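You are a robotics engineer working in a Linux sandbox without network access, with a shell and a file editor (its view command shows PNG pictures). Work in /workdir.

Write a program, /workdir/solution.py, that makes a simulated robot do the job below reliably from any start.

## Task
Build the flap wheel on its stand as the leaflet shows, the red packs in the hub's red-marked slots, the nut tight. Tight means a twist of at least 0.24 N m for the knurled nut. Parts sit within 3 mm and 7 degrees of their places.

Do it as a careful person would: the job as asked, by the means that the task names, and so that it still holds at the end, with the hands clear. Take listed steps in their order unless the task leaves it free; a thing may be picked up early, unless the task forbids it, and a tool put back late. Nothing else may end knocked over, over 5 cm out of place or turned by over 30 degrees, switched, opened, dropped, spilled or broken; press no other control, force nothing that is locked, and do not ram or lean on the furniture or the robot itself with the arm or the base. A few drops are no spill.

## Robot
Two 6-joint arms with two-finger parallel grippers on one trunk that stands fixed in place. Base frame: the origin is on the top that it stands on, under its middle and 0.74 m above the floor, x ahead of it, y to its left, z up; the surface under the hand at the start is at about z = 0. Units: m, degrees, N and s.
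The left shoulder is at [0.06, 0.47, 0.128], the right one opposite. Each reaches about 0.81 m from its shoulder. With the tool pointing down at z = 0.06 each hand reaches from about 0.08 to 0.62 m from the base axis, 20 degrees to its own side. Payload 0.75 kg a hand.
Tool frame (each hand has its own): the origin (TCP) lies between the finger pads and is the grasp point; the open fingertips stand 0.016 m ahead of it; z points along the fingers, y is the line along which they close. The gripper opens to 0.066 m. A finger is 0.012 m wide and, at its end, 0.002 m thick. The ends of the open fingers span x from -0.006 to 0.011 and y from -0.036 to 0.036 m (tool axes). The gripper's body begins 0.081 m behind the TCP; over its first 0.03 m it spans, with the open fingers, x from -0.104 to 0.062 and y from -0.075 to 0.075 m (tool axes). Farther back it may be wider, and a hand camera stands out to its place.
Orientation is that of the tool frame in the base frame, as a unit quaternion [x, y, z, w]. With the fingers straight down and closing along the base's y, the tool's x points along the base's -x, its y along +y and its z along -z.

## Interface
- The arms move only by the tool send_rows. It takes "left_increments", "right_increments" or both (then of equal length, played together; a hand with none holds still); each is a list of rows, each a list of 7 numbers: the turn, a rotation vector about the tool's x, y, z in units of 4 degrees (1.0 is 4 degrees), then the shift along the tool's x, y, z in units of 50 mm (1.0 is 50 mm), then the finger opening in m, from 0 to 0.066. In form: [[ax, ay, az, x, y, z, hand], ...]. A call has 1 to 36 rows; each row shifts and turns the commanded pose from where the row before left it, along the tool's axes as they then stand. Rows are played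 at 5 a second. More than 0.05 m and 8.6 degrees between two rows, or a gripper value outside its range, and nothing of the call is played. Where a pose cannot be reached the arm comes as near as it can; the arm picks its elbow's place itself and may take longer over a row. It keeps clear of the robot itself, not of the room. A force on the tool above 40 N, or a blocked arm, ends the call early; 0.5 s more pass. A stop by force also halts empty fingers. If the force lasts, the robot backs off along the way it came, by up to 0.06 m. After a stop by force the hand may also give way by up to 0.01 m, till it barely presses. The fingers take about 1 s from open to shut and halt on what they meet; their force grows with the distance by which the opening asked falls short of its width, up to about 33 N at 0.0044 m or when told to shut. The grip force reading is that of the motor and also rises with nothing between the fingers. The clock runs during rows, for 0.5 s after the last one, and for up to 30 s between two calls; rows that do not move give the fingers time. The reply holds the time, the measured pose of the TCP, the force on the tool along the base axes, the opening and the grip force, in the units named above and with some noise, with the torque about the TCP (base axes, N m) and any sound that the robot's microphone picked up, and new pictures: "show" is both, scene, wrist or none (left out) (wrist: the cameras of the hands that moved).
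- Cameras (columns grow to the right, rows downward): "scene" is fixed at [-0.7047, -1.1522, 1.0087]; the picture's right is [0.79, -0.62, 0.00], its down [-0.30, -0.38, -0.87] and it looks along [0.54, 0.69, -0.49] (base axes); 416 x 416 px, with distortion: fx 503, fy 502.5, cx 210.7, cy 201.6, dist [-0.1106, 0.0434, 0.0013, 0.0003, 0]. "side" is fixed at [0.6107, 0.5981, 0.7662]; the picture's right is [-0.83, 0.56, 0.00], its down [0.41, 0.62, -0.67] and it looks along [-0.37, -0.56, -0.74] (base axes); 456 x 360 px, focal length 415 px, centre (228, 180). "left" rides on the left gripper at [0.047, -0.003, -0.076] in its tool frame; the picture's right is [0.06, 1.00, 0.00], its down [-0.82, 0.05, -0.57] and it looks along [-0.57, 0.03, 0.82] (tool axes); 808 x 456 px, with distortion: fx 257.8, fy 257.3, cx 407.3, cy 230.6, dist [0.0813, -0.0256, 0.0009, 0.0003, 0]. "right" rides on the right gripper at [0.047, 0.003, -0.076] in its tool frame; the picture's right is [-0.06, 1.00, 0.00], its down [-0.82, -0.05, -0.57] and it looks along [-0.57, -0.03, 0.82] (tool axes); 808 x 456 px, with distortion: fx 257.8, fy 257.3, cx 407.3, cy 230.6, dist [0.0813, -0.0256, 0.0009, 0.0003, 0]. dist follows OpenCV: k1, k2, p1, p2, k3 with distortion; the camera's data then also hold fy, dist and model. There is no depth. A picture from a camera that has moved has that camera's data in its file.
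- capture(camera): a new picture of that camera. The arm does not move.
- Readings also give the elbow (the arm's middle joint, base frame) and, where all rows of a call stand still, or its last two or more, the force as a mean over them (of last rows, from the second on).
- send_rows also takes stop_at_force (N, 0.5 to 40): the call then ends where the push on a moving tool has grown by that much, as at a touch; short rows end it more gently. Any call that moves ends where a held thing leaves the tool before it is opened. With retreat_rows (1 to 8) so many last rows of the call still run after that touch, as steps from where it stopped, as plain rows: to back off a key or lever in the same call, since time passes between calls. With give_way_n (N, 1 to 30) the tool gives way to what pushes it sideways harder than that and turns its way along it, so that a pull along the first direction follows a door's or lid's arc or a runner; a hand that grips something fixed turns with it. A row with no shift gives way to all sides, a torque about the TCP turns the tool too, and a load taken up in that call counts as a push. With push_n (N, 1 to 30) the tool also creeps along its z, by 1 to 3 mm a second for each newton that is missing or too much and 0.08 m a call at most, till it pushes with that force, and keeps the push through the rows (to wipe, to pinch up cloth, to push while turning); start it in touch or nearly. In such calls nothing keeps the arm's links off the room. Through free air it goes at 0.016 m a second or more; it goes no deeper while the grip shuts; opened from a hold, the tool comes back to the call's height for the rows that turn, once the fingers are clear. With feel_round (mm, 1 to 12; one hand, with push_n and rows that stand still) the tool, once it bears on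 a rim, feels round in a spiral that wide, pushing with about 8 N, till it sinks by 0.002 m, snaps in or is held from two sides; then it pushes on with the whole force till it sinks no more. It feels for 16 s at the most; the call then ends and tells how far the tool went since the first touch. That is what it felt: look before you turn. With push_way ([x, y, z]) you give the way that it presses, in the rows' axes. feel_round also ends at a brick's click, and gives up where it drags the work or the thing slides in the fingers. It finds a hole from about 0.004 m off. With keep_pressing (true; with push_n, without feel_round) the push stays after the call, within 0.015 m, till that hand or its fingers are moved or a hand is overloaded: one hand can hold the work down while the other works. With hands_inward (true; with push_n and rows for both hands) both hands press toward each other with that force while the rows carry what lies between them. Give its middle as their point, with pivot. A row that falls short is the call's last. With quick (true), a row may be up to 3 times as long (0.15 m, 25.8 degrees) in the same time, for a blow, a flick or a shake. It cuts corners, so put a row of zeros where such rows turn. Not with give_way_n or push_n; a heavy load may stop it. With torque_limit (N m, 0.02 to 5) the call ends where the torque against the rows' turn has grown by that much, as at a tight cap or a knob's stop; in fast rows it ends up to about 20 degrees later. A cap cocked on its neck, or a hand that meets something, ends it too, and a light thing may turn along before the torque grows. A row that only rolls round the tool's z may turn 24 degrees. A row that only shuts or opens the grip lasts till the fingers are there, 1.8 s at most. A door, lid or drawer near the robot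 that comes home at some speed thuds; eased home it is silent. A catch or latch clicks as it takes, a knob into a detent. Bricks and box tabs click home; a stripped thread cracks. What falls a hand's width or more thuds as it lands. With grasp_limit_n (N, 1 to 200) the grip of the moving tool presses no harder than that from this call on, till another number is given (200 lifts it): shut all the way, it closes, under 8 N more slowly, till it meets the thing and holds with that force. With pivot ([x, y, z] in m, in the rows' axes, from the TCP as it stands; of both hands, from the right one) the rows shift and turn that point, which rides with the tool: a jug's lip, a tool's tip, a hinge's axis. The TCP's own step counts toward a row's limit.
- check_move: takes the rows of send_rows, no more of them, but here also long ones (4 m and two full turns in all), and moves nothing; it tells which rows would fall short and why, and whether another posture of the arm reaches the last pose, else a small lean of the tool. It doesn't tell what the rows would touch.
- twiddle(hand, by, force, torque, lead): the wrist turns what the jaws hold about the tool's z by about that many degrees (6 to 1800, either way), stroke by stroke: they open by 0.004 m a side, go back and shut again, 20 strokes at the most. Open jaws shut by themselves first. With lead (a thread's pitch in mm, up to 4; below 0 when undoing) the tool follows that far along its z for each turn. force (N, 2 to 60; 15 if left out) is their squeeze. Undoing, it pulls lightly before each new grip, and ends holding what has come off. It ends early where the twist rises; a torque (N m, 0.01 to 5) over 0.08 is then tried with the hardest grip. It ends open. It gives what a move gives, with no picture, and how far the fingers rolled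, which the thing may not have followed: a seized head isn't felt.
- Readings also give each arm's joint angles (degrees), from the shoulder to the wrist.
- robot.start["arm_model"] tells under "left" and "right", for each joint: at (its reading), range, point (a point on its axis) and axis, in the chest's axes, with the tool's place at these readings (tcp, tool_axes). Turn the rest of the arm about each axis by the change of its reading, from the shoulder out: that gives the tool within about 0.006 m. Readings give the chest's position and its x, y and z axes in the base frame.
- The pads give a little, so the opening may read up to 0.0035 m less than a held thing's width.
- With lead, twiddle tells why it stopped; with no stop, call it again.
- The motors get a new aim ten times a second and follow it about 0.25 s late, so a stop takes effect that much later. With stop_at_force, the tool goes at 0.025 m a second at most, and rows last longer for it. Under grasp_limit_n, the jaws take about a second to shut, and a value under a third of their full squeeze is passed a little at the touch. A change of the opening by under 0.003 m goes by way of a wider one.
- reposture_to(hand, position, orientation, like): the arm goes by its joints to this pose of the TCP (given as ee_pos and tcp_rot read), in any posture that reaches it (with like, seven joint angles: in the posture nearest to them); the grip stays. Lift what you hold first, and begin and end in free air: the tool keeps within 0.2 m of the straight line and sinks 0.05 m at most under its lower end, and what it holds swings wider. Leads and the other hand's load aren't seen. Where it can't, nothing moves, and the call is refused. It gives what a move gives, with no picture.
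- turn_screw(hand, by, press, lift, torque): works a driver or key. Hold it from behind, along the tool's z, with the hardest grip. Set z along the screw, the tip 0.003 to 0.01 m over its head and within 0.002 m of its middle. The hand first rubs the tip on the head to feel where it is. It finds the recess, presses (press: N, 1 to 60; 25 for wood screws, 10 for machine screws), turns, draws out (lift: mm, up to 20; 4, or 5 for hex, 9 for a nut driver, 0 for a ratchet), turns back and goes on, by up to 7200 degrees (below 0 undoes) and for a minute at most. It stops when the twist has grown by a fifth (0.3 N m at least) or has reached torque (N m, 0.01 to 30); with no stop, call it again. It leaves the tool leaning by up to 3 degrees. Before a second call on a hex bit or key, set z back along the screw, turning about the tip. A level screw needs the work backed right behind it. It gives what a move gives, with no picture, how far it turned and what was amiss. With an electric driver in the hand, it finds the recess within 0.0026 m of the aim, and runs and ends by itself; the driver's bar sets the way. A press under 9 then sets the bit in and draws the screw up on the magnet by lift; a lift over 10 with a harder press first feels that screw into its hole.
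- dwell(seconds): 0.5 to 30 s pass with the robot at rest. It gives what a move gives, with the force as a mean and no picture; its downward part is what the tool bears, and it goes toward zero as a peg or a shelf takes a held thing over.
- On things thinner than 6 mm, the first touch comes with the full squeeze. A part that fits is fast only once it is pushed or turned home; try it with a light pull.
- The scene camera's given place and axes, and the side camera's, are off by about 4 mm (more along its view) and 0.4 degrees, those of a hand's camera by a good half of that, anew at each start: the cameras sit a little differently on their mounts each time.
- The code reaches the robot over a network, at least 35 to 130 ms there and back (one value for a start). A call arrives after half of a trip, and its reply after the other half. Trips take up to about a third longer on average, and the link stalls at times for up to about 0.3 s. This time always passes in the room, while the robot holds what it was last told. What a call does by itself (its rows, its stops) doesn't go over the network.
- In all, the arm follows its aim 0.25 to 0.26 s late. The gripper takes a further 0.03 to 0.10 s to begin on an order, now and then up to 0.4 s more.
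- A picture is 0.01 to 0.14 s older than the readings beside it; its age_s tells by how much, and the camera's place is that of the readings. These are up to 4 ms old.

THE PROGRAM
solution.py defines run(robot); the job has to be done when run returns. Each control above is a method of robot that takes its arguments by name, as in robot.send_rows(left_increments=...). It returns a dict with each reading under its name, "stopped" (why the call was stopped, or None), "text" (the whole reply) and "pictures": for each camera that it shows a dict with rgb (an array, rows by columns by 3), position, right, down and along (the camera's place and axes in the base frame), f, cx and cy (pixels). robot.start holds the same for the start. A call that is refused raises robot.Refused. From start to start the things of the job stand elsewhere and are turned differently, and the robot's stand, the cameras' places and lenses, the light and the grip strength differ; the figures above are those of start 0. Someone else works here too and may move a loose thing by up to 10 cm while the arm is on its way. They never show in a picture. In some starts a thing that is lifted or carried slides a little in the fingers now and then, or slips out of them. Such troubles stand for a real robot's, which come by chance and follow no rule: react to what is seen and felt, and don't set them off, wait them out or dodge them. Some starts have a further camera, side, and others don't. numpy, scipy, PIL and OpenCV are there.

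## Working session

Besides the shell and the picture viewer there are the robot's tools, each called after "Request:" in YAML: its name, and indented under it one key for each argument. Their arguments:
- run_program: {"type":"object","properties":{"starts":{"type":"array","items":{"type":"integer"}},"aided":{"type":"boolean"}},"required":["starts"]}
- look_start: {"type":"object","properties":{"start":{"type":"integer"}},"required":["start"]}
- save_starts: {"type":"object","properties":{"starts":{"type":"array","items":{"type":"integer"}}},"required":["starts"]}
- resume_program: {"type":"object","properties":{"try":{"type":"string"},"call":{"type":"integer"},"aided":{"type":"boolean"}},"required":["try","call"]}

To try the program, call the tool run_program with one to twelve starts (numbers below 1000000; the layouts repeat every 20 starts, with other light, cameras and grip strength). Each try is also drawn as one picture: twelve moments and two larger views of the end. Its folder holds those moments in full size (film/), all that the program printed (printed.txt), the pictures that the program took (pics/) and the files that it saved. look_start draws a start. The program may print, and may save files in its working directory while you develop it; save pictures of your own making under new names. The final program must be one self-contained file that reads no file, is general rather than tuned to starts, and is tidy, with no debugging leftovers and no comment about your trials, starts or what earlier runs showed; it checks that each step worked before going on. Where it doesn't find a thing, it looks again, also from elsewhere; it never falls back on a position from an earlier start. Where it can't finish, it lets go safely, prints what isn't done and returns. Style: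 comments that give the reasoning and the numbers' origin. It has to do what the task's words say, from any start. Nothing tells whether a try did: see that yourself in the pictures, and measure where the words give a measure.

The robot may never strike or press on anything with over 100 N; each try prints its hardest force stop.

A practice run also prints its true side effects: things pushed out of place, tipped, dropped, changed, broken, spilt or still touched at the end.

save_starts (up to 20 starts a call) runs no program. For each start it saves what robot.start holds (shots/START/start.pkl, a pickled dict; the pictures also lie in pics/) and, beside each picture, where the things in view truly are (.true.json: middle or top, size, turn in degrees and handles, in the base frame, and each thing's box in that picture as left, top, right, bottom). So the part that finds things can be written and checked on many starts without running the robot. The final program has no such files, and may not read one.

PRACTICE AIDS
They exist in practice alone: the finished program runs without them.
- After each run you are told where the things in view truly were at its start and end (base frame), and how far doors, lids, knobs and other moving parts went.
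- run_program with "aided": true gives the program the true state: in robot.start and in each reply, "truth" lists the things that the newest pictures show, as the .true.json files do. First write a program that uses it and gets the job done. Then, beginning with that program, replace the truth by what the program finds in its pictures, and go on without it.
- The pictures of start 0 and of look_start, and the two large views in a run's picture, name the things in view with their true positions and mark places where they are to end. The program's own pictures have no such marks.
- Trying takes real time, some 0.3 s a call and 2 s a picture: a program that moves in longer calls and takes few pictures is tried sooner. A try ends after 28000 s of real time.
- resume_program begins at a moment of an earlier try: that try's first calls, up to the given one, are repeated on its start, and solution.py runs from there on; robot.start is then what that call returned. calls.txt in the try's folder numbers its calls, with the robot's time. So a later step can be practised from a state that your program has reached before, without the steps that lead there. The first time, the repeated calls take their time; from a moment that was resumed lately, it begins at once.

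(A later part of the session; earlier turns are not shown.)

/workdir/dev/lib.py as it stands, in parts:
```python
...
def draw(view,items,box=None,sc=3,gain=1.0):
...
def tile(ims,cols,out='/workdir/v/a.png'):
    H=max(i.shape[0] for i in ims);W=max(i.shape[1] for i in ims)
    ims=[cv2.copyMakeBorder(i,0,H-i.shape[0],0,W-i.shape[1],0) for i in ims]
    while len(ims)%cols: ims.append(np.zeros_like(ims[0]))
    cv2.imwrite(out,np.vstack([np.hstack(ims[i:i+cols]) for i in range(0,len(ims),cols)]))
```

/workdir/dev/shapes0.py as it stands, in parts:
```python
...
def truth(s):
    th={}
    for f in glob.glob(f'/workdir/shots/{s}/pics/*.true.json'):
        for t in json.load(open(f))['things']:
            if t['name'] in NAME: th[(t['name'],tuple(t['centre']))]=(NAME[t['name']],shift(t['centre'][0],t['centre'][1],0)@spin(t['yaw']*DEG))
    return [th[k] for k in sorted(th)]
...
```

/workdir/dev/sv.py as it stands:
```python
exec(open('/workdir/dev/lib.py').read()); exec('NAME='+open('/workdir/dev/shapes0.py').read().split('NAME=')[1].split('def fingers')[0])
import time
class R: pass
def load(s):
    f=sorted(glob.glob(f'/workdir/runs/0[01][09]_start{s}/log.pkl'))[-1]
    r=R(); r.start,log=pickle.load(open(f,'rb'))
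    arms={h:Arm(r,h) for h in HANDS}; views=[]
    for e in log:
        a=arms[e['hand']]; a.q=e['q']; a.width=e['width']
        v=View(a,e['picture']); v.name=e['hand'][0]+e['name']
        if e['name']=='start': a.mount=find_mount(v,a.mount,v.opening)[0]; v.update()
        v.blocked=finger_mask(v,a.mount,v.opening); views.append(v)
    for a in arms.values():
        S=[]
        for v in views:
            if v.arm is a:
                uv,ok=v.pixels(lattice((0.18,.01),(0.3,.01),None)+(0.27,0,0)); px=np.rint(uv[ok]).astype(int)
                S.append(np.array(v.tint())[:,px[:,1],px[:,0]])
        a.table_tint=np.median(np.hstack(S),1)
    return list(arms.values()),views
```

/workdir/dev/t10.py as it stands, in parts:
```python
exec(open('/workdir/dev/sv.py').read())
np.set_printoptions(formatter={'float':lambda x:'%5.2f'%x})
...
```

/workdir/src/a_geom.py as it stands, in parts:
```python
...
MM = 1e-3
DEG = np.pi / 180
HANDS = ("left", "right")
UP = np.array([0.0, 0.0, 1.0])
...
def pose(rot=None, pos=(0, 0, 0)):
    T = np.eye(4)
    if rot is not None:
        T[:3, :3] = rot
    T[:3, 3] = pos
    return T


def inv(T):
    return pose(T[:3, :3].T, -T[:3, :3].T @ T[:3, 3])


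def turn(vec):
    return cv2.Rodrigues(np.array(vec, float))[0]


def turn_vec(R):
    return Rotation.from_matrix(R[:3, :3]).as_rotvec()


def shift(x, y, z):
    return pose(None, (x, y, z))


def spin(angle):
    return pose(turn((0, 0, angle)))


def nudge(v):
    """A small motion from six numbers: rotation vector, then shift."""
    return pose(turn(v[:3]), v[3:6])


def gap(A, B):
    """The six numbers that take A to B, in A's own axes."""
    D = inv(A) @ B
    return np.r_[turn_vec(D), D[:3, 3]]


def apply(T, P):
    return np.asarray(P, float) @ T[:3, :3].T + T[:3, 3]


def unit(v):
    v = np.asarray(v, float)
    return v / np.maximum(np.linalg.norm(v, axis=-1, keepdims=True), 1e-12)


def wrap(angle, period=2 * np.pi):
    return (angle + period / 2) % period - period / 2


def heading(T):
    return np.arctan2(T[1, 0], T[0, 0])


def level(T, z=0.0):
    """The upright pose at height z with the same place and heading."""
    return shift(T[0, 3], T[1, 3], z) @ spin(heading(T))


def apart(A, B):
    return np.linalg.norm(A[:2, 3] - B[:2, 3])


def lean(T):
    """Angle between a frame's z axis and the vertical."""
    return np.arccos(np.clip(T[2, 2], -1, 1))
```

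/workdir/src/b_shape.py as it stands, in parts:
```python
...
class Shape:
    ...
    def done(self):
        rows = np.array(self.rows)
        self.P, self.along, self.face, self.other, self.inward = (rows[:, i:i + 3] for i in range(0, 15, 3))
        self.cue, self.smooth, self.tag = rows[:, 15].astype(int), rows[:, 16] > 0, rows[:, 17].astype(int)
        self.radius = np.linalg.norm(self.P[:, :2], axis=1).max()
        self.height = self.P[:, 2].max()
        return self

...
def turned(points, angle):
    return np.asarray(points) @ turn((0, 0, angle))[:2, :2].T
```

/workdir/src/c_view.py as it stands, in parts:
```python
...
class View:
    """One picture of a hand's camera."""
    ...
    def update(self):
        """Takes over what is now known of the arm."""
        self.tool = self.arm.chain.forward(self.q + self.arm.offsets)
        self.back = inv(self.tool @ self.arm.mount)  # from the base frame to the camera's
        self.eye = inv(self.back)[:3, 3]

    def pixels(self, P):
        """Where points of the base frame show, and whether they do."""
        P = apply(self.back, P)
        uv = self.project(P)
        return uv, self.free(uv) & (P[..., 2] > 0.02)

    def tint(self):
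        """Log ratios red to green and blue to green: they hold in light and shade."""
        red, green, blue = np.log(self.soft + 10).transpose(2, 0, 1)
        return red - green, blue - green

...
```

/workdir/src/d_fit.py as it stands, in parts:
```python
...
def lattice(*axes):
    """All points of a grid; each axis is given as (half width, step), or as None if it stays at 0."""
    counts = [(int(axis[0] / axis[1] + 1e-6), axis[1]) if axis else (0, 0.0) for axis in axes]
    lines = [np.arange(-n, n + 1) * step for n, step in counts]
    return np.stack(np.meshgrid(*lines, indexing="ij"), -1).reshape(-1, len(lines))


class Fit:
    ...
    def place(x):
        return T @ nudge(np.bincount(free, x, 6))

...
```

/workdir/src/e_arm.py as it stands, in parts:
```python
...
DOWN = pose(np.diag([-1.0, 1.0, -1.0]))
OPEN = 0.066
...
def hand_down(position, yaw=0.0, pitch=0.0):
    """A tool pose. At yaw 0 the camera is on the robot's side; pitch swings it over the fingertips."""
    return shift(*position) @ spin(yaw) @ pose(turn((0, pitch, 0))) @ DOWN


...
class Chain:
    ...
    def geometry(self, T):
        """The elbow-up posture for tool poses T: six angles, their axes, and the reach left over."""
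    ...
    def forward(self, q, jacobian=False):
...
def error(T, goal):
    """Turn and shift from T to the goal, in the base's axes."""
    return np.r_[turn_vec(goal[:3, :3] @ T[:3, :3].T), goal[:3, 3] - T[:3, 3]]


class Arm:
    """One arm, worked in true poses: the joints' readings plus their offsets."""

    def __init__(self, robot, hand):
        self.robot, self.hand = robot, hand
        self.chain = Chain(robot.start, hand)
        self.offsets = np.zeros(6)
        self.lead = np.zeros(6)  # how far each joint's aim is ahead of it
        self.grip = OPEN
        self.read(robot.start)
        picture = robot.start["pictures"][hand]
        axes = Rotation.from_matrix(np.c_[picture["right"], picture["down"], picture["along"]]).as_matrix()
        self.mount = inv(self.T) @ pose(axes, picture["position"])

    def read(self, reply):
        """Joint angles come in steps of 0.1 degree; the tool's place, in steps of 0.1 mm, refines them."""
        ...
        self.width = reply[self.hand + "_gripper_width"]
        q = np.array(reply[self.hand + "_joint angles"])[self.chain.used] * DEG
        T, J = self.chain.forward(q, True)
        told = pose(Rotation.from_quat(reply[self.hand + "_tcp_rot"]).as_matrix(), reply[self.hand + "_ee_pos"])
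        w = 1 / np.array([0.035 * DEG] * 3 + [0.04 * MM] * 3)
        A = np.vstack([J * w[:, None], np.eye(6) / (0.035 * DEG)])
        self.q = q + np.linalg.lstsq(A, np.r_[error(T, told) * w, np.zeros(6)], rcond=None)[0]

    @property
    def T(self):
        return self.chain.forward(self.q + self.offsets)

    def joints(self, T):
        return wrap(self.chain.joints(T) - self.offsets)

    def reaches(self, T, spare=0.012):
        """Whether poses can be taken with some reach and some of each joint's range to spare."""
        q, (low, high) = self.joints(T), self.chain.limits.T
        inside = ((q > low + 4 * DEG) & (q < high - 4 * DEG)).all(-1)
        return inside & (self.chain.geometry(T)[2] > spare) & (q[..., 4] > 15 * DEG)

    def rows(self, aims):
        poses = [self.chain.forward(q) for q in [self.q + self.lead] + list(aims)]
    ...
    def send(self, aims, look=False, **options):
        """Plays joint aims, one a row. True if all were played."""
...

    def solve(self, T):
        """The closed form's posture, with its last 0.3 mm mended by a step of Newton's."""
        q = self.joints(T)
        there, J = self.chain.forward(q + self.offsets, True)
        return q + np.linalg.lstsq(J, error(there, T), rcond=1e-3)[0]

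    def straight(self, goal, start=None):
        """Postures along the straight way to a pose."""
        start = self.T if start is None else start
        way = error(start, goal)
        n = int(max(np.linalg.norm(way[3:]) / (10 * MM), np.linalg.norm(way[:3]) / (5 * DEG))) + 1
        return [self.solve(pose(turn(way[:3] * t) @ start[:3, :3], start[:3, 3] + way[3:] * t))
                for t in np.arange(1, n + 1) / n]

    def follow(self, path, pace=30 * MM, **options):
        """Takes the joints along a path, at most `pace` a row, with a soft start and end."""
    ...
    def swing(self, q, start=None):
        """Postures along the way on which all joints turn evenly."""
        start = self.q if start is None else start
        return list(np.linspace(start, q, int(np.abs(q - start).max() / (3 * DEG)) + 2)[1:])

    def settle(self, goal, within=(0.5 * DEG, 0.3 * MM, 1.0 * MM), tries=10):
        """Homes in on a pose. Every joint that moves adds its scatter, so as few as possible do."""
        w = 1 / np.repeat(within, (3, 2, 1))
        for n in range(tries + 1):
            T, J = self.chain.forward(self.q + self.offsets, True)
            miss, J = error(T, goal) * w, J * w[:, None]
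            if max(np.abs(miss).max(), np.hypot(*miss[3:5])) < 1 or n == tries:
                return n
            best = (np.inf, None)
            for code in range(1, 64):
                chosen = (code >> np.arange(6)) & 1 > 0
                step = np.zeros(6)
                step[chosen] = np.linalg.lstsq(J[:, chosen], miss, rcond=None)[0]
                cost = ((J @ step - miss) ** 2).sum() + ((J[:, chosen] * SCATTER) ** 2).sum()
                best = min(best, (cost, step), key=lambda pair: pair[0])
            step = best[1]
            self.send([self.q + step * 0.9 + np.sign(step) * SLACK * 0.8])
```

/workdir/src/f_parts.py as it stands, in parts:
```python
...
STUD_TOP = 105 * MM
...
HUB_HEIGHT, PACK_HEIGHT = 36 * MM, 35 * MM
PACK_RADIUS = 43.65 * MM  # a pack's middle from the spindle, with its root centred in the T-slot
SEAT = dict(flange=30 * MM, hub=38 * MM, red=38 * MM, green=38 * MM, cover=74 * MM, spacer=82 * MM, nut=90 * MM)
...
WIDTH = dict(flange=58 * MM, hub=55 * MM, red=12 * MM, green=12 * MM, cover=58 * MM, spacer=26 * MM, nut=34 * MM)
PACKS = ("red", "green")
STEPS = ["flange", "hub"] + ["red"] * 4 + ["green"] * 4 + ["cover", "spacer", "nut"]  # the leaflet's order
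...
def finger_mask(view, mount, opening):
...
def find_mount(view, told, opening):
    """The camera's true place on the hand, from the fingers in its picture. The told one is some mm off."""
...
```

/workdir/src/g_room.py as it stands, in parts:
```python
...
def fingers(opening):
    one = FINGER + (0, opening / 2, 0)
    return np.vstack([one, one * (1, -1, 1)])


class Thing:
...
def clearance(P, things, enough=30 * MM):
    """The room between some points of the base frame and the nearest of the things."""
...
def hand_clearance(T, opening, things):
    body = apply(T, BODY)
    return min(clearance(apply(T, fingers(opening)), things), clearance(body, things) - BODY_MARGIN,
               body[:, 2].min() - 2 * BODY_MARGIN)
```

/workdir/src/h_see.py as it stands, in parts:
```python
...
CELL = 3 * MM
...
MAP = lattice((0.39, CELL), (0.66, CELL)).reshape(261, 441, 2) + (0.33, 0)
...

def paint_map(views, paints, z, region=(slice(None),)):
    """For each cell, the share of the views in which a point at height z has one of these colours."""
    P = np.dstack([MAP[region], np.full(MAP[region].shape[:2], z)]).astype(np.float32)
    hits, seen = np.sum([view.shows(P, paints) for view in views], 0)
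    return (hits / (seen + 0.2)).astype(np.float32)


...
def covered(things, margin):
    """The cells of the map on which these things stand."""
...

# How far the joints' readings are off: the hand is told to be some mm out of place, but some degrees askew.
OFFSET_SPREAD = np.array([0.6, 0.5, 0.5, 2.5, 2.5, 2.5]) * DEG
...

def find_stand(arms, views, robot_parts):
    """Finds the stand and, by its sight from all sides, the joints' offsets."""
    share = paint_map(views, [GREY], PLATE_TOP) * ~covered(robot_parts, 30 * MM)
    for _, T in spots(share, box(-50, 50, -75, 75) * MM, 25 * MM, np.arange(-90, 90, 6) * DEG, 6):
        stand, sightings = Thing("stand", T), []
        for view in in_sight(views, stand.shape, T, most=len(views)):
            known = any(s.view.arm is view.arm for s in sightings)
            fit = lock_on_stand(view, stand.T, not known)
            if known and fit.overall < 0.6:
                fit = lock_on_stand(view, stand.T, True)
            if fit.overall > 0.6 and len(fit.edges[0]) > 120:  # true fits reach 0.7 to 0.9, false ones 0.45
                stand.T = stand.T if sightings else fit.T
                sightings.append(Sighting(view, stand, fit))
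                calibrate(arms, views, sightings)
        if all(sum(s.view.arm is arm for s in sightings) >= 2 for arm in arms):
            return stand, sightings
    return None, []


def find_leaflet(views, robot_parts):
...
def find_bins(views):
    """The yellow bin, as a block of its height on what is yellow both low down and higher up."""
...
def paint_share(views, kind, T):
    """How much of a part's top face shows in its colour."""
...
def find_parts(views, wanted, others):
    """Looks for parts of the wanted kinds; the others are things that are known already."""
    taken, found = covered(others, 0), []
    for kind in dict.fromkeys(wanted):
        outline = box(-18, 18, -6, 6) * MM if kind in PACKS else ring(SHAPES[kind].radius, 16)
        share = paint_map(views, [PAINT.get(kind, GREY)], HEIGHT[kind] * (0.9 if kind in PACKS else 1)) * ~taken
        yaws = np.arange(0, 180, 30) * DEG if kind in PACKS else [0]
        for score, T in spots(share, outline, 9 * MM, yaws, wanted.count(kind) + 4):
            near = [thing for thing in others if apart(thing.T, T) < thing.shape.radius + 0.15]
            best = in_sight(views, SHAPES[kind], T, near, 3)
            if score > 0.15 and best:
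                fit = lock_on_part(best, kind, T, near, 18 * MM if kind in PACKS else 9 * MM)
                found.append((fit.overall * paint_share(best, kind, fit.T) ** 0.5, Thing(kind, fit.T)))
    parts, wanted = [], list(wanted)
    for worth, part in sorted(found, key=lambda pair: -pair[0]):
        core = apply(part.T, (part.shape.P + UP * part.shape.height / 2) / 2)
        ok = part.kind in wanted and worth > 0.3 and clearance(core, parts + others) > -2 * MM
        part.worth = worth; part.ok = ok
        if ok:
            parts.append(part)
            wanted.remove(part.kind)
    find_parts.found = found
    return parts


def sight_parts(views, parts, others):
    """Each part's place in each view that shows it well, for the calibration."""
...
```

```bash
cd /workdir; cat > /tmp/p.py <<'EOF'
s=open('src/e_arm.py').read()
s=s.replace('''        self.offsets = np.zeros(6)
''','''        self.offsets, self.base = np.zeros(6), np.eye(4)  # what the calibration finds
''')
s=s.replace('''    """One arm, worked in true poses: the joints' readings plus their offsets."""''','''    """One arm, worked in true poses: the readings, mended by the joints' offsets and the foot's place."""''')
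s=s.replace('''    @property
    def T(self):
        return self.chain.forward(self.q + self.offsets)

    def joints(self, T):
        return wrap(self.chain.joints(T) - self.offsets)
''','''    def tool(self, q):
        return self.base @ self.chain.forward(q + self.offsets)

    @property
    def T(self):
        return self.tool(self.q)

    def joints(self, T):
        return wrap(self.chain.joints(inv(self.base) @ T) - self.offsets)
''')
s=s.replace("self.chain.geometry(T)[2] > spare","self.chain.geometry(inv(self.base) @ T)[2] > spare")
s=s.replace("np.linalg.lstsq(J, error(there, T), rcond=1e-3)","np.linalg.lstsq(J, error(self.base @ there, T), rcond=1e-3)")
s=s.replace("miss, J = error(T, goal) * w","miss, J = error(self.base @ T, goal) * w")
open('src/e_arm.py','w').write(s)
s=open('src/c_view.py').read()
s=s.replace("self.arm.chain.forward(self.q + self.arm.offsets)","self.arm.tool(self.q)")
open('src/c_view.py','w').write(s)
s=open('src/h_see.py').read()
old=s[s.index("# How far the joints' readings"):s.index("def find_stand(")]
new='''# How far an arm may be off. The hand is told to lie some mm out of place but some degrees askew, so the
# wrist's joints get most. After the six joints: the foot's tilt and shift, and the camera's turn on the hand.
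SPREAD = np.r_[np.array([0.8, 0.5, 0.5, 2.5, 2.5, 2.5, 0.4, 0.4, 0.0]) * DEG, [3 * MM] * 3, [0.2 * DEG] * 3]


def calibrate(arms, views, sightings):
    """Finds the arms' errors, and the things' places on the table, that bear out all sightings."""
    things = list(dict.fromkeys(s.thing for s in sightings))
    starts = [level(thing.T) for thing in things]
    views = list(dict.fromkeys(s.view for s in sightings)), views

    def take(x, some):
        for arm, errors in zip(arms, x[:30].reshape(2, 15)):
            arm.errors, scaled = errors, errors * SPREAD
            foot = shift(*arm.chain.shoulder[:2], 0)
            arm.offsets, arm.base = scaled[:6], foot @ nudge(scaled[6:12]) @ inv(foot)
            arm.mount = pose(turn(scaled[12:])) @ arm.first_mount  # about the TCP, which the fingers have fixed
        for thing, start, (dx, dy, yaw) in zip(things, starts, x[30:].reshape(-1, 3)):
            thing.T = start @ shift(dx * 0.01, dy * 0.01, 0) @ spin(yaw * 2 * DEG)
        for view in some:
            view.update()

    def misses(x):
        take(x, views[0])
        return np.concatenate([s.weights @ gap(s.seen, s.view.back @ s.thing.T)[s.used] for s in sightings]
                              + [x[:30], x[30:] / 10])

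    x = np.r_[arms[0].errors, arms[1].errors, np.zeros(3 * len(things))]
    result = least_squares(misses, x, loss="soft_l1", f_scale=2, max_nfev=8)
    take(result.x, views[1])
    return np.sqrt(np.mean(result.fun ** 2))


'''
s=s.replace(old,new)
s=s.replace("found.append((fit.overall * paint_share(best, kind, fit.T) ** 0.5, Thing(kind, fit.T)))","found.append((fit.overall * paint_share(best, kind, fit.T) ** 0.5, Thing(kind, fit.T))); found[-1][1].dbg=(score,fit,paint_share(best, kind, fit.T),best)")
open('src/h_see.py','w').write(s)
s=open('dev/sv.py').read()
s=s.replace("a.mount=find_mount(v,a.mount,v.opening)[0]; v.update()","a.first_mount=a.mount=find_mount(v,a.mount,v.opening)[0]; a.errors=np.zeros(15); v.update()")
open('dev/sv.py','w').write(s)
s=open('src/a_geom.py').read()
s=s.replace("    return Rotation.from_matrix(R[:3, :3]).as_rotvec()","    return cv2.Rodrigues(np.ascontiguousarray(R[:3, :3]))[0][:, 0]")
open('/tmp/a_geom_alt.py','w').write(s)
EOF
python3 /tmp/p.py
cat > dev/t11.py <<'EOF'
exec(open('/workdir/dev/sv.py').read())
np.set_printoptions(formatter={'float':lambda x:'%5.2f'%x})
ims=[]; cov=[]
for s in map(int,sys.argv[2:]):
    arms,views=load(s); t=time.time()
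    fixed=[Thing('mast',np.eye(4))]+[Thing('foot',shift(*a.chain.shoulder[:2],0)) for a in arms]
    stand,S=find_stand(arms,views,fixed); t1=time.time()-t
    leaf,q=find_leaflet(views,fixed)
    others=fixed+[stand,leaf]; parts=find_parts(views,STEPS,others); tr=truth(s)
    print(s,len(parts),'%.1f'%t1)
    for w,p in find_parts.found:
        true=any(k==p.kind and apart(T,p.T)<.02 for k,T in tr)
        if (true and p.ok and w<.5) or (not true and w>.3):
            sc,f,ps,vs=p.dbg; print('  ',p.kind,true,'%.2f sc %.2f fit %.2f paint %.2f'%(w,sc,f.overall,ps),[v.name for v in vs],np.array(f.quality))
            for v,e,T in list(zip(vs,f.edges,f.poses))[:2]:
                u=np.clip(v.pixels(p.T[:3,3]+UP*.01)[0].astype(int),40,v.size-40); im=draw(v,[(e,T)],(*(u-40),*(u+40)),2.5); cv2.putText(im,p.kind+str(true),(2,12),0,.5,(0,255,255)); ims.append(im)
    if not cov:
        P=np.dstack([MAP,np.full(MAP.shape[:2],.02)]); n=sum(v.pixels(P)[1]*np.clip(.3/np.linalg.norm(P-v.eye,axis=2),0,1)**2 for v in views[2:]); cov=[1]
        im=cv2.applyColorMap((n*50).clip(0,255).astype(np.uint8),cv2.COLORMAP_JET)
        for x in (0,.2,.4,.55): im[int((x-MAP[0,0,0])/CELL)]=255
        for y in (-.45,0,.45): im[:,int((y-MAP[0,0,1])/CELL)]=255
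        cv2.imwrite('/workdir/v/c.png',cv2.resize(im,None,fx=2,fy=2))
tile(ims[:40],8,f'/workdir/v/{sys.argv[1]}.png')
EOF
(python3 dev/t11.py a 2 3 4 5 > /tmp/o1 & python3 dev/t11.py b 6 7 8 > /tmp/o2; wait; cat /tmp/o1 /tmp/o2)
```

```text
2 13 3.6
3 13 3.0
   red False 0.32 sc 0.27 fit 0.33 paint 0.98 ['rE', 'rD', 'rA'] [ 0.28  0.28  0.38]
4 13 3.4
5 13 3.8
   green True 0.47 sc 0.58 fit 0.47 paint 1.00 ['rD', 'rE', 'lE'] [ 0.46  0.53  0.41]
6 13 3.4
   red True 0.43 sc 0.81 fit 0.43 paint 1.00 ['lE', 'lB', 'lA'] [ 0.40  0.46  0.40]
   green True 0.38 sc 0.64 fit 0.40 paint 0.90 ['rE', 'lE', 'rA'] [ 0.32  0.44  0.41]
   green False 0.36 sc 0.62 fit 0.41 paint 0.76 ['rD'] [ 0.41]
   nut True 0.49 sc 0.77 fit 0.49 paint 1.00 ['rA', 'rF'] [ 0.32  0.67]
7 13 3.4
   green True 0.49 sc 0.82 fit 0.49 paint 1.00 ['rE', 'rstart', 'rB'] [ 0.40  0.49  0.54]
   cover True 0.47 sc 0.83 fit 0.47 paint 1.00 ['lF', 'lstart', 'lA'] [ 0.33  0.28  0.89]
8 13 3.3
   flange False 0.32 sc 0.39 fit 0.35 paint 0.83 ['rC', 'rA', 'rF'] [ 0.31  0.35  0.38]
   nut True 0.50 sc 0.85 fit 0.50 paint 1.00 ['rE', 'lE', 'rA'] [ 0.61  0.46  0.38]
```

View /workdir/v/a.png

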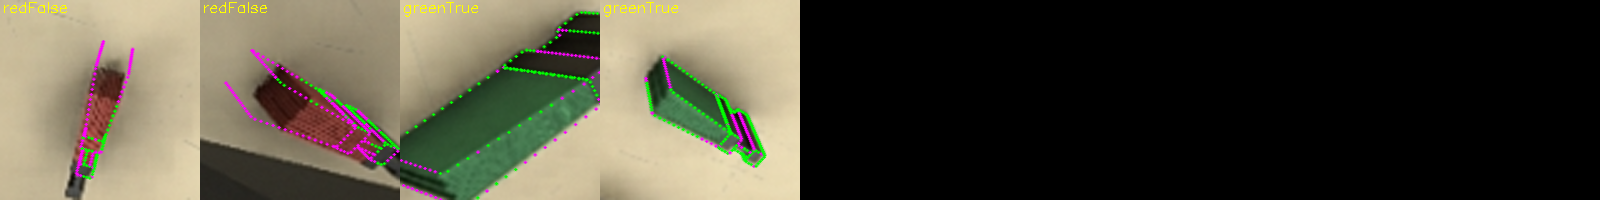

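View /workdir/v/c.png

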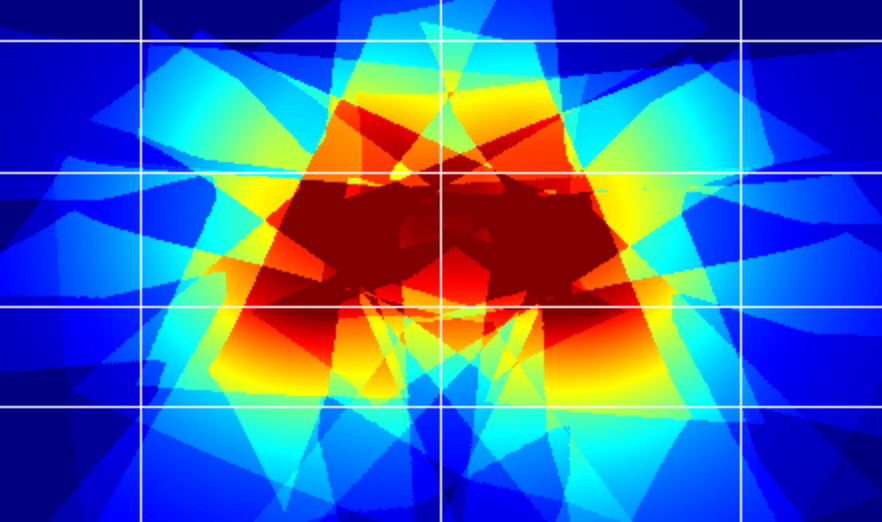

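```bash
cd /workdir
python3 - <<'EOF'
import pickle
log=pickle.load(open('/workdir/runs/004_start0/log.pkl','rb'))
seen=set()
for n,k,r in log:
    if n not in seen:
        seen.add(n); print(n,{a:(b if len(str(b))<60 else '..') for a,b in k.items()},[x for x in r.keys()]); print(r.get('text','')[:600]); print()
EOF
cat runs/009_start0/calls.txt | head -8; grep -rh "check_move" runs/*/calls.txt | head -3; grep -rh -i "would\|posture" runs/*/printed.txt | head -8 | cut -c1-500
```

```text
start {} ['stopped', 'text', 'time_s', 'left_ee_pos', 'left_tcp_rot', 'left_force', 'left_ft_torque', 'left_gripper_width', 'left_grasp_force', 'left_joint angles', 'left_elbow', 'right_ee_pos', 'right_tcp_rot', 'right_force', 'right_ft_torque', 'right_gripper_width', 'right_grasp_force', 'right_joint angles', 'right_elbow', 'chest position', 'chest axes', 'pictures', 'arm_model']
time_s: 0.0
left_ee_pos: [0.277, 0.0825, 0.2923]
left_tcp_rot: [0.003, 1.0, 0.007, -0.003]
left_force: [0.0, -1.0, 0.2]
left_ft_torque: [0.02, 0.03, -0.01]
left_gripper_width: 0.0658
left_grasp_force: 0.0
left_joint angles: [60.8, 21.9, 0.0, 47.0, 0.0, 111.9, 60.5]
left_elbow: [0.1445, 0.3252, 0.3825]
right_ee_pos: [0.3201, -0.1481, 0.2562]
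right_tcp_rot: [-0.002, 1.0, -0.005, -0.005]
right_force: [-0.1, -0.1, 1.0]
right_ft_torque: [0.0, 0.03, -0.02]
right_gripper_width: 0.0659
right_grasp_force: 0.0
right_joint angles: [51.0, 11.9, 0.0, 69.2, 0.2, 99.8, 50.8]
right_elbow: [0.1337, -0.3783, 0.

send_rows {'right_increments': '..'} ['stopped', 'text', 'time_s', 'left_ee_pos', 'left_tcp_rot', 'left_force', 'left_mean force', 'left_ft_torque', 'left_gripper_width', 'left_grasp_force', 'left_joint angles', 'left_elbow', 'right_ee_pos', 'right_tcp_rot', 'right_force', 'right_mean force', 'right_ft_torque', 'right_gripper_width', 'right_grasp_force', 'right_joint angles', 'right_elbow', "right joints allow a turn about the tool's z of", 'chest position', 'chest axes', 'pictures']
time_s: 1.2
left_ee_pos: [0.277, 0.0825, 0.2924]
left_tcp_rot: [0.003, 1.0, 0.007, -0.003]
left_force: [-4.5, 8.6, -6.4]
left_mean force: [-4.78, 8.34, -6.77]
left_ft_torque: [-0.18, -0.16, 0.02]
left_gripper_width: 0.0658
left_grasp_force: 0.1
left_joint angles: [60.8, 21.9, 0.0, 47.0, 0.0, 111.9, 60.5]
left_elbow: [0.1445, 0.3252, 0.3825]
right_ee_pos: [0.32, -0.148, 0.2501]
right_tcp_rot: [-0.002, 1.0, -0.006, -0.007]
right_force: [4.4, 4.8, 5.9]
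right_mean force: [4.28, 4.96, 5.39]
right_ft_torque: [-0.25, 0.18, 0.01]
right_gripper_width: 0.0659
right_grasp_force: 0.1
right_joint angles: [

1 3.2 s send_rows
2 6.0 s send_rows
3 8.2 s send_rows
4 10.4 s send_rows
5 12.6 s send_rows
6 16.3 s send_rows
7 19.9 s send_rows
8 26.1 s send_rows
```

```bash
cd /workdir; cat > src/i_plan.py <<'EOF'
# ---------------------------------------------------------------- planning holds and ways

HOVER = 45 * MM  # over a hold on the table; the fingertips then clear the tallest part by 10 mm
LOOSEN = 6 * MM  # by so much the jaws open to let go
# Where the middle of the fingertips goes. Packs are held by the flaps, so far out that the fingers
# fit between two neighbours; flat parts as low as is safe.
TIP_AT = dict(red=(5, 0, 14), green=(5, 0, 14), hub=(0, 0, 13), flange=(0, 0, 1.3), cover=(0, 0, 1.3),
              spacer=(0, 0, 1.3), nut=(0, 0, 2.5))


def raised(T, height):
    return shift(0, 0, height) @ T


def holds(kind, fitting):
    """Ways to hold a part, as (cost, the tool's pose in the part's frame).

    To fit a pack, the camera must be on the side of its root; to fit a round part, the tool must be upright.
    """
    pack = kind in PACKS
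    pitches = (8, 0, 16, -8, 24, -16) if pack else (0,)
    if not fitting:
        pitches = (0, 10, -10, 20, -20, 30, -30)
    yaws = (22.5, 67.5) if kind == "hub" else (0, 180) if pack and not fitting else (0,)
    # The tips' middle is 3 mm off the tool's axis; the nut has to be on that axis to be turned.
    middle = shift(0 if kind == "nut" and fitting else -3 * MM, 0, -TIP)
    return [(abs(pitch - pitches[0]) / 10,
             hand_down((np.array(TIP_AT[kind]) + UP * 5 * abs(np.sin(pitch * DEG))) * MM, yaw * DEG, pitch * DEG) @ middle)
            for pitch in pitches for yaw in yaws]


def alike(kind, T):
    """The poses in which a part looks just as it does at T."""
    count = 1 if kind in PACKS else 4 if kind == "hub" else 24
    return [T @ spin(k * 2 * np.pi / count) for k in range(count)]


def openings(kind):
    return [min(WIDTH[kind] + room, OPEN) for room in (18 * MM, 10 * MM)]


def rate(arm, tool, rise, opening, things):
    """The cost of coming straight down on a pose, or None if that cannot be done."""
    if not arm.reaches(np.array([tool, raised(tool, rise)])).all() or arm.refuses(tool):
        return None
    room = np.inf
    for height in np.linspace(0, rise, 4):
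        room = min(room, hand_clearance(raised(tool, height), opening, things))
        if room < 0:
            return None
    spare = arm.spare(raised(tool, rise))
    return 2 * np.exp(-room / (6 * MM)) + 2 * np.exp(-spare / (20 * MM)) + abs(arm.joints(tool)[5]) / 6


def best_way(arm, poses, hold, rise, widths, things):
    """The cheapest (cost, part's pose, opening) among some poses of a part, for one way to hold it."""
    found = []
    for n, opening in enumerate(widths):
        for T in poses:
            cost = rate(arm, T @ hold, rise, opening, things)
            if cost is not None:
                found.append((cost + n, T, opening))
        if found:
            return min(found, key=lambda way: way[0])
    return None


def route(arm, goal, things):
    """Postures that lead to a pose: up, across with all joints turning evenly, and down. The lowest clear one."""
    def lifted(T, z):
        """Straight up from T; nearer to the shoulder, where that would be out of reach."""
        T = raised(T, max(z - T[2, 3], 0))
        inward = unit((arm.chain.shoulder - T[:3, 3]) * (1, 1, 0))
        while arm.spare(T) < 5 * MM:
            T = shift(*inward * 5 * MM) @ T
        return T

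    def room(q, above_parts):
        T = arm.tool(q)
        P = np.vstack([fingers(max(arm.width, arm.grip))] + ([apply(arm.held.T, arm.held.shape.P)] if arm.held else []))
        P, body = apply(T, P), apply(T, BODY)
        # A part may have been moved to where it is not known to be, so the way across clears the tallest.
        floor = P[:, 2].min() - HUB_HEIGHT + 6 * MM if above_parts else np.inf
        return min(clearance(P, things), clearance(body, things) - BODY_MARGIN, floor)

    start, tried = arm.T, []
    ends = min(room(arm.q, False), room(arm.solve(goal), False))
    low = min(start[2, 3], goal[2, 3])
    for via in (False, True):
        for z in [low] + [z for z in (0.10, 0.13, 0.16, 0.19, 0.23, 0.28) if z > low + 0.01]:
            a, b = lifted(start, z), lifted(goal, z)
            up, down = arm.straight(a), arm.straight(goal, b)
            stops = [up[-1], arm.solve(b)]
            if via:
                middle = arm.solve(hand_down((0.27, 0.25 * arm.side, max(z, 0.16))))
                stops.insert(1, np.r_[middle[:5], np.mean(stops, 0)[5]])
            across = [q for p, r in zip(stops, stops[1:]) for q in arm.swing(r, p)]
            # Near its ends the way need not be freer than they are.
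            worst = min([room(q, True) - 12 * MM for q in across[::2]]
                        + [room(q, False) - min(ends - 1 * MM, 3 * MM) for q in (up + down)[::2]])
            if worst > 0:
                return up + across + down
            tried.append((worst, up + across + down))
    return max(tried, key=lambda pair: pair[0])[1]


EOF
cat > /tmp/p.py <<'EOF'
s=open('src/e_arm.py').read()
s=s.replace('''        self.offsets, self.base = np.zeros(6), np.eye(4)  # what the calibration finds
''','''        self.side = 1 if hand == "left" else -1
        self.errors, self.offsets, self.base = np.zeros(15), np.zeros(6), np.eye(4)  # what the calibration finds
        self.held = None  # the part in the jaws, with its pose in the tool's frame
        self.barred = []  # poses that the robot would not take
''')
s=s.replace('''    def reaches(self, T, spare=0.012):
        """Whether poses can be taken with some reach and some of each joint's range to spare."""
        q, (low, high) = self.joints(T), self.chain.limits.T
        inside = ((q > low + 4 * DEG) & (q < high - 4 * DEG)).all(-1)
        return inside & (self.chain.geometry(inv(self.base) @ T)[2] > spare) & (q[..., 4] > 15 * DEG)
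''','''    def spare(self, T):
        """By how much the arm falls short of being stretched."""
        return self.chain.geometry(inv(self.base) @ T)[2]

    def reaches(self, T):
        """Whether poses can be taken with some reach and some of each joint's range to spare."""
        q, (low, high) = self.joints(T), self.chain.limits.T
        inside = ((q > low + 8 * DEG) & (q < high - 8 * DEG)).all(-1)
        return inside & (self.spare(T) > 12 * MM) & (q[..., 4] > 20 * DEG)

    def refuses(self, T):
        return any(apart(T, B) < 30 * MM and np.linalg.norm(gap(T, B)[:3]) < 14 * DEG for B in self.barred)
''')
s=s.replace('''    def solve(self''','''    def jaws(self, opening, **options):
        """Moves the fingers alone."""
        self.grip = float(np.clip(opening, 0, OPEN))
        return self.send([self.q + self.lead], **options)

    def solve(self''')
s=s.replace('''        self.mount = inv(self.T) @ pose(axes, picture["position"])
''','''        self.mount = self.first_mount = inv(self.T) @ pose(axes, picture["position"])
''')
open('src/e_arm.py','w').write(s)
s=open('src/h_see.py').read()
s=s.replace("found.append((fit.overall * paint_share(best, kind, fit.T) ** 0.5, Thing(kind, fit.T))); found[-1][1].dbg=(score,fit,paint_share(best, kind, fit.T),best)","found.append((fit.overall * np.sqrt(score * paint_share(best, kind, fit.T)), Thing(kind, fit.T)))")
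s=s.replace("worth > 0.3 and","worth > 0.24 and")
s=s.replace("        part.worth = worth; part.ok = ok\n        if ok:","        if ok:").replace("    find_parts.found = found\n","")
s=s.replace('''        ok = part.kind in wanted and worth > 0.24 and clearance(core, parts + others) > -2 * MM
        if ok:''','''        if part.kind in wanted and worth > 0.24 and clearance(core, parts + others) > -2 * MM:''')
open('src/h_see.py','w').write(s)
EOF
python3 /tmp/p.py
cat > src/j_job.py <<'EOF'
# ---------------------------------------------------------------- the job

class Trouble(Exception):
    """A step went wrong in a way that a fresh look and another try may mend."""


# Where the left hand takes its first pictures: the TCP's place, yaw and pitch. The right one mirrors them.
# Between them they show the bench from the robot to the leaflet, and the stand's usual area from all sides.
SURVEY = [((0.27, 0.24, 0.24), 0, 33), ((0.31, 0.22, 0.24), 0, 5), ((0.34, 0.26, 0.24), 10, -22),
          ((0.27, 0.16, 0.20), -70, 0), ((0.24, 0.13, 0.21), -150, 12), ((0.22, 0.12, 0.19), 20, 10),
          ((0.27, 0.34, 0.22), 45, 8)]
PARK = (0.25, 0.40, 0.24)
ENTRY = dict(red=SEAT["hub"] + HUB_HEIGHT, green=SEAT["hub"] + HUB_HEIGHT)  # all else goes over the stud


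class Job:
    def __init__(self, robot):
        self.robot = robot
        self.arms = [Arm(robot, hand) for hand in HANDS]
        self.fixtures = [Thing("mast", np.eye(4))] \
            + [Thing("foot", shift(*arm.chain.shoulder[:2], 0)) for arm in self.arms]
        self.stand, self.loose, self.built = None, [], []

    def things(self, without=None):
        every = self.fixtures + ([self.stand] if self.stand else []) + self.loose + self.built
        return [thing for thing in every if thing is not without]

    # ------------------------------------------------------------ moving and looking

    def look(self, arm):
        pictures = arm.reply.get("pictures") or {}
        if arm.hand not in pictures:
            pictures = self.robot.capture(camera=arm.hand)["pictures"]
        view = View(arm, pictures[arm.hand])
        view.blocked = finger_mask(view, arm.mount, arm.width)
        return view

    def go(self, arm, path, **options):
        if not arm.follow(path, **options):
            raise Trouble(arm.reply["stopped"] or "a pose was out of reach")

    def park(self, arm):
        goal = hand_down(np.multiply(PARK, (1, arm.side, 1)))
        if np.linalg.norm(gap(arm.T, goal)[3:]) > 30 * MM:
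            self.go(arm, route(arm, goal, self.things()))

    def travel(self, arm, goal, **options):
        """Takes a hand through free air to a pose, with the other one out of the way."""
        self.park(self.arms[arm is self.arms[0]])
        self.go(arm, route(arm, goal, self.things()), **options)

    # ------------------------------------------------------------ the first look round

    def survey(self):
        views = []
        for arm in self.arms:
            view = View(arm, self.robot.start["pictures"][arm.hand])
            arm.mount = arm.first_mount = find_mount(view, arm.mount, arm.width)[0]
            views.append(self.look(arm))
        for arm in self.arms:
            self.go(arm, arm.swing(arm.solve(hand_down(np.multiply(PARK, (1, arm.side, 1))))))
        for arm in self.arms:
            for position, yaw, pitch in SURVEY:
                goal = hand_down(np.multiply(position, (1, arm.side, 1)), yaw * arm.side * DEG, pitch * DEG)
                self.go(arm, arm.swing(arm.solve(goal)), look=True)
                views.append(self.look(arm))
            self.park(arm)
            arm.table_tint = table_tint([view for view in views if view.arm is arm])
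        self.stand, sightings = find_stand(self.arms, views, self.fixtures)
        self.fixtures += [find_leaflet(views, self.fixtures)[0]] + find_bins(views)
        self.loose = find_parts(views, STEPS, self.things())
        calibrate(self.arms, views, sightings + sight_parts(views, self.loose, self.fixtures + [self.stand]))

    # ------------------------------------------------------------ choosing

    def seats(self, kind):
        """The poses in which the next part of this kind may end."""
        if kind not in PACKS:
            return alike(kind, raised(self.stand.T, SEAT[kind]))
        hub = next(thing for thing in self.built if thing.kind == "hub")
        first = 0 if kind == "red" else 45  # the hub's marks lie on its axes
        slots = [hub.T @ spin((first + 90 * k) * DEG) @ shift(PACK_RADIUS, 0, 0) for k in range(4)]
        return [T for T in slots if all(apart(T, thing.T) > 15 * MM for thing in self.built)]

    def ways_to_fit(self, kind):
        """For each arm and hold with which a part can be fitted: (cost, arm, hold, seat)."""
        rise = ENTRY.get(kind, STUD_TOP) - SEAT[kind] + 8 * MM
        ways = []
        for arm in self.arms:
            for cost, hold in holds(kind, True):
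                way = best_way(arm, self.seats(kind), hold, rise, [WIDTH[kind] + LOOSEN], self.things())
                if way:
                    ways.append((cost + way[0], arm, hold, way[1]))
        return sorted(ways, key=lambda way: way[0])

    def way_to_pick(self, arm, part, hold, T=None):
        poses = alike(part.kind, part.T if T is None else T)
        return best_way(arm, poses, hold, HOVER, openings(part.kind), self.things(part))

    def plan(self, kind):
        """The next move for a part of this kind: (arm, part, hold, pick, where to, whether that is its seat)."""
        fits = self.ways_to_fit(kind)
        parts = [part for part in self.loose if part.kind == kind]
        plans = []
        for part in parts:
            for cost, arm, hold, seat in fits:
                pick = self.way_to_pick(arm, part, hold)
                if pick:
                    plans.append((cost + pick[0], (arm, part, hold, pick, seat, True)))
        plans = plans or [plan for part in parts for plan in self.relays(part, fits)]
        return min(plans, key=lambda plan: plan[0])[1] if plans else None

    def relays(self, part, fits):
        """Ways to move a part to a place on the table from which it can be taken to its seat."""
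        kind, things = part.kind, self.things(part)
        picks = [(cost + pick[0], arm, hold, pick) for arm in self.arms for cost, hold in holds(kind, False)
                 for pick in [self.way_to_pick(arm, part, hold)] if pick]
        picks.sort(key=lambda way: way[0])
        free = cv2.distanceTransform((~covered(things, 0)).astype(np.uint8), cv2.DIST_L2, 3) * CELL
        cells = (free > part.shape.radius + 12 * MM) & (MAP[..., 0] > 0.1) & (MAP[..., 0] < 0.48)
        cells &= (np.indices(cells.shape) % 5 == 0).all(0)
        turns = np.arange(0, 360, 30 if kind in PACKS else 360) * DEG
        spots = np.array([shift(*xy, 0) @ spin(yaw) for xy in MAP[cells] for yaw in turns])
        base_cost = np.repeat(3 * np.exp(-(free[cells] - part.shape.radius) / (20 * MM)), len(turns))

        def ease(ways):
            """For each spot, the least cost at which one of these ways of holding reaches it."""
            least = np.full(len(spots), np.inf)
            for cost, arm, hold, _ in ways:
                for like in alike(kind, np.eye(4))[::1 if kind in PACKS + ("hub",) else 3]:
                    tools = raised(spots @ like @ hold, HOVER)
                    here = cost + 2 * np.exp(-arm.spare(tools) / (20 * MM))
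                    least = np.minimum(least, np.where(arm.reaches(tools), here, np.inf))
            return least

        costs, plans = base_cost + ease(picks) + ease(fits), []
        for n in np.argsort(costs)[:120]:
            if np.isinf(costs[n]) or len(plans) >= 4:
                break
            onward = next((cost + way[0] for cost, arm, hold, _ in fits
                           for way in [self.way_to_pick(arm, part, hold, spots[n])] if way), None)
            for cost, arm, hold, pick in picks if onward is not None else ():
                put = best_way(arm, alike(kind, spots[n]), hold, HOVER, [WIDTH[kind] + LOOSEN], things)
                if put:
                    plans.append((base_cost[n] + onward + cost + put[0], (arm, part, hold, pick, put[1], False)))
                    break
        return plans


EOF
cat > /tmp/p.py <<'EOF'
s=open('src/h_see.py').read()
s=s.replace('''def paint_map(''','''def table_tint(views):
    """The middle one of the tints that one camera sees on the bench."""
    tints = []
    for view in views:
        uv, seen = view.pixels(lattice((0.18, 0.01), (0.3, 0.01), None) + (0.27, 0, 0))
        px = np.rint(uv[seen]).astype(int)
        tints.append(np.array(view.tint())[:, px[:, 1], px[:, 0]])
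    return np.median(np.hstack(tints), 1)


def paint_map(''')
open('src/h_see.py','w').write(s)
EOF
python3 /tmp/p.py
cat > dev/t12.py <<'EOF'
# dry-run of the planner on truth layouts
exec(open('/workdir/dev/sv.py').read())
STAND={0:(.295,.09),1:(.295,.09),2:(.295,-.01),3:(.295,-.01),4:(.245,-.01),5:(.245,-.06),6:(.245,.09),7:(.295,-.01),8:(.295,-.01),9:(.295,-.01)}
def leafof(s):
    for f in glob.glob(f'/workdir/shots/{s}/pics/*.true.json'):
        for t in json.load(open(f))['things']:
            if t['name']=='leaflet': return Thing('leaflet',shift(*t['centre'][:2],0)@spin((t['yaw']+90)*DEG)@shift(-.0965,0,0))
for s in map(int,sys.argv[1:]):
    r=R(); r.start=pickle.load(open(f'/workdir/shots/{s}/start.pkl','rb'))
    J=Job(r); J.stand=Thing('stand',shift(*STAND[s],0)); J.fixtures.append(leafof(s)); J.loose=[Thing(k,T) for k,T in truth(s)]
    out=[]; t=time.time()
    for kind in STEPS:
        for n in range(3):
            p=J.plan(kind)
            if not p: out.append(kind+' NONE'); break
            arm,part,hold,pick,T,final=p
            part.T=T; pitch=np.arcsin(-hold[0,2]*np.sign(-hold[0,0]) if kind in PACKS else np.sin(lean(hold@DOWN)))/DEG
            out.append('%s%s:%s%.0f/%.1f'%(kind[0],'' if final else '>(%.2f,%.2f)'%tuple(T[:2,3]),arm.hand[0].upper(),pitch,pick[0]))
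            if final: J.loose.remove(part); J.built.append(part); break
    print(s,'%.0fs'%(time.time()-t),' '.join(out),flush=True)
EOF
(python3 dev/t12.py 0 1 2 3 4 > /tmp/o1 2>&1 & python3 dev/t12.py 5 6 7 8 9 > /tmp/o2 2>&1; wait; cat /tmp/o1 /tmp/o2)
```

```text
0 9s f:L0/0.3 h>(0.15,0.00):R0/0.0 h:L0/0.1 r:L8/0.3 r:L8/0.5 r:L8/0.5 r>(0.39,0.61):L0/0.8 r:L8/0.4 g:R8/0.3 g:L-0/0.1 g:L-16/0.9 g>(0.15,0.00):R0/0.5 g:L8/0.5 c:L0/0.0 spacer NONE n>(0.15,-0.03):R0/0.0 n:L0/0.2
1 8s f:L0/0.0 h>(0.21,-0.06):R0/0.1 h:L0/0.4 r:L8/0.3 r:L8/0.4 r:L8/0.5 r:L8/0.8 g:L8/0.4 g:L16/1.3 g:R24/0.1 green NONE c:L0/0.0 spacer NONE n>(0.17,-0.01):R0/0.0 n:L0/0.1
2 8s f:L0/0.0 h:R0/0.1 r:L8/0.2 r:L8/0.2 r:R8/0.4 r:L-0/0.7 g:R8/0.1 g:R8/0.4 g:L-8/0.7 g:R-8/2.1 c:L0/0.0 spacer NONE n>(0.38,-0.65):R20/1.0 n:R0/0.0
3 5s f:L0/0.0 h:L0/0.1 r:L8/0.3 r:L8/0.4 r:R8/0.7 r:R-0/0.6 g:R8/0.2 g:R8/0.4 g:R8/0.4 g:R-8/0.5 c:L0/0.0 spacer NONE n:R0/0.1
4 7s f:R0/0.0 h:L0/0.1 r:L8/0.2 r:L8/0.2 r:L8/0.2 r>(0.39,-0.58):R30/0.7 r:R8/0.2 g:R8/0.2 g:R8/0.5 g:L-16/1.0 g:L-16/2.1 c:L0/0.1 spacer NONE n:R0/0.3
5 8s f>(0.15,0.04):L0/0.0 f:R0/0.2 h:R0/0.2 r:L8/0.2 r:L8/0.3 r:L-16/0.7 r>(0.15,0.09):L0/0.0 r:R8/0.7 g:R8/0.4 g:R8/0.4 g:R8/0.5 g:R8/0.7 c:R0/1.0 spacer NONE n:R0/0.2
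6 8s f:L0/0.2 h>(0.12,0.07):R0/0.5 h:L0/0.1 r:L8/0.2 r:L8/0.2 r:L8/1.7 r:L8/2.5 g:L8/0.3 g:R8/0.1 g:L8/1.5 g:L-8/1.2 c:L0/0.0 spacer NONE n>(0.14,-0.04):R0/0.0 n:L0/0.2
7 7s f:L0/0.0 h:R0/0.3 r:L8/0.0 r:L8/0.4 r:R-0/0.9 r>(0.14,-0.06):L10/1.8 r:R8/0.1 g:R8/0.1 g:R8/0.3 g:L8/0.4 g:R8/1.9 c:L0/0.0 spacer NONE n:R0/0.1
8 7s f:L0/0.0 h:R0/0.1 r:L8/0.1 r:L8/0.2 r:R-0/0.7 r:L-0/0.2 g:R8/0.0 g:R8/0.3 g:R8/0.7 g>(0.39,0.58):L30/1.5 g:L8/0.2 c:L0/0.0 spacer NONE n:R0/0.2
9 7s f:R0/0.3 h:L0/0.2 r:L8/0.3 r:L8/0.3 r:L-0/0.4 r>(0.14,0.06):L-0/1.5 r:R8/0.6 g:R8/0.1 g:R8/0.4 g:R16/0.5 g>(0.14,0.12):R30/2.9 g:L8/0.1 c:R0/0.3 spacer NONE n:R0/0.2
```

```bash
cd /workdir; cat > /tmp/p.py <<'EOF'
s=open('src/j_job.py').read()
s=s.replace('''        rise = ENTRY.get(kind, STUD_TOP) - SEAT[kind] + 8 * MM
''','''        rise = ENTRY.get(kind, STUD_TOP) - SEAT[kind] + 6 * MM
''')
s=s.replace("way = best_way(arm, self.seats(kind), hold, rise,","way = best_way(arm, self.seats(kind), raised(hold, 2 * MM), rise,")
s=s.replace("(MAP[..., 0] > 0.1) & (MAP[..., 0] < 0.48)","(np.abs(MAP - (0.28, 0)) < (0.18, 0.36)).all(2)")
open('src/j_job.py','w').write(s)
s=open('dev/t12.py').read()
s=s.replace("out.append(kind+' NONE')","out.append(kind+' NONE'+str([(p.T[:2,3],round(heading(p.T)/DEG)) for p in J.loose if p.kind==kind])+str(len(J.ways_to_fit(kind))))")
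open('dev/t12.py','w').write(s)
EOF
python3 /tmp/p.py; python3 dev/t12.py 1 0
```

```text
1 9s f:L0/0.0 h>(0.21,-0.06):R0/0.1 h:L0/0.4 r:L8/0.3 r:L8/0.4 r:L8/0.5 r:L8/0.8 g:L8/0.4 g:L16/1.3 g:R24/0.1 green NONE[(array([0.334, 0.172]), -1)]5 c:L0/0.0 s>(0.15,-0.03):R20/1.0 s:L0/0.1 n>(0.15,-0.03):R0/0.0 n:L0/0.2
0 7s f:L0/0.3 h>(0.15,0.00):R0/0.0 h:L0/0.1 r:L8/0.3 r:L8/0.5 r:L8/0.5 r>(0.11,0.21):L0/0.8 r:L8/0.3 g:R8/0.3 g:L-0/0.1 g:L-16/0.9 g>(0.15,0.00):R0/0.5 g:L8/0.5 c:L0/0.0 s:L0/0.5 n>(0.15,-0.03):R0/0.0 n:L0/0.2
```

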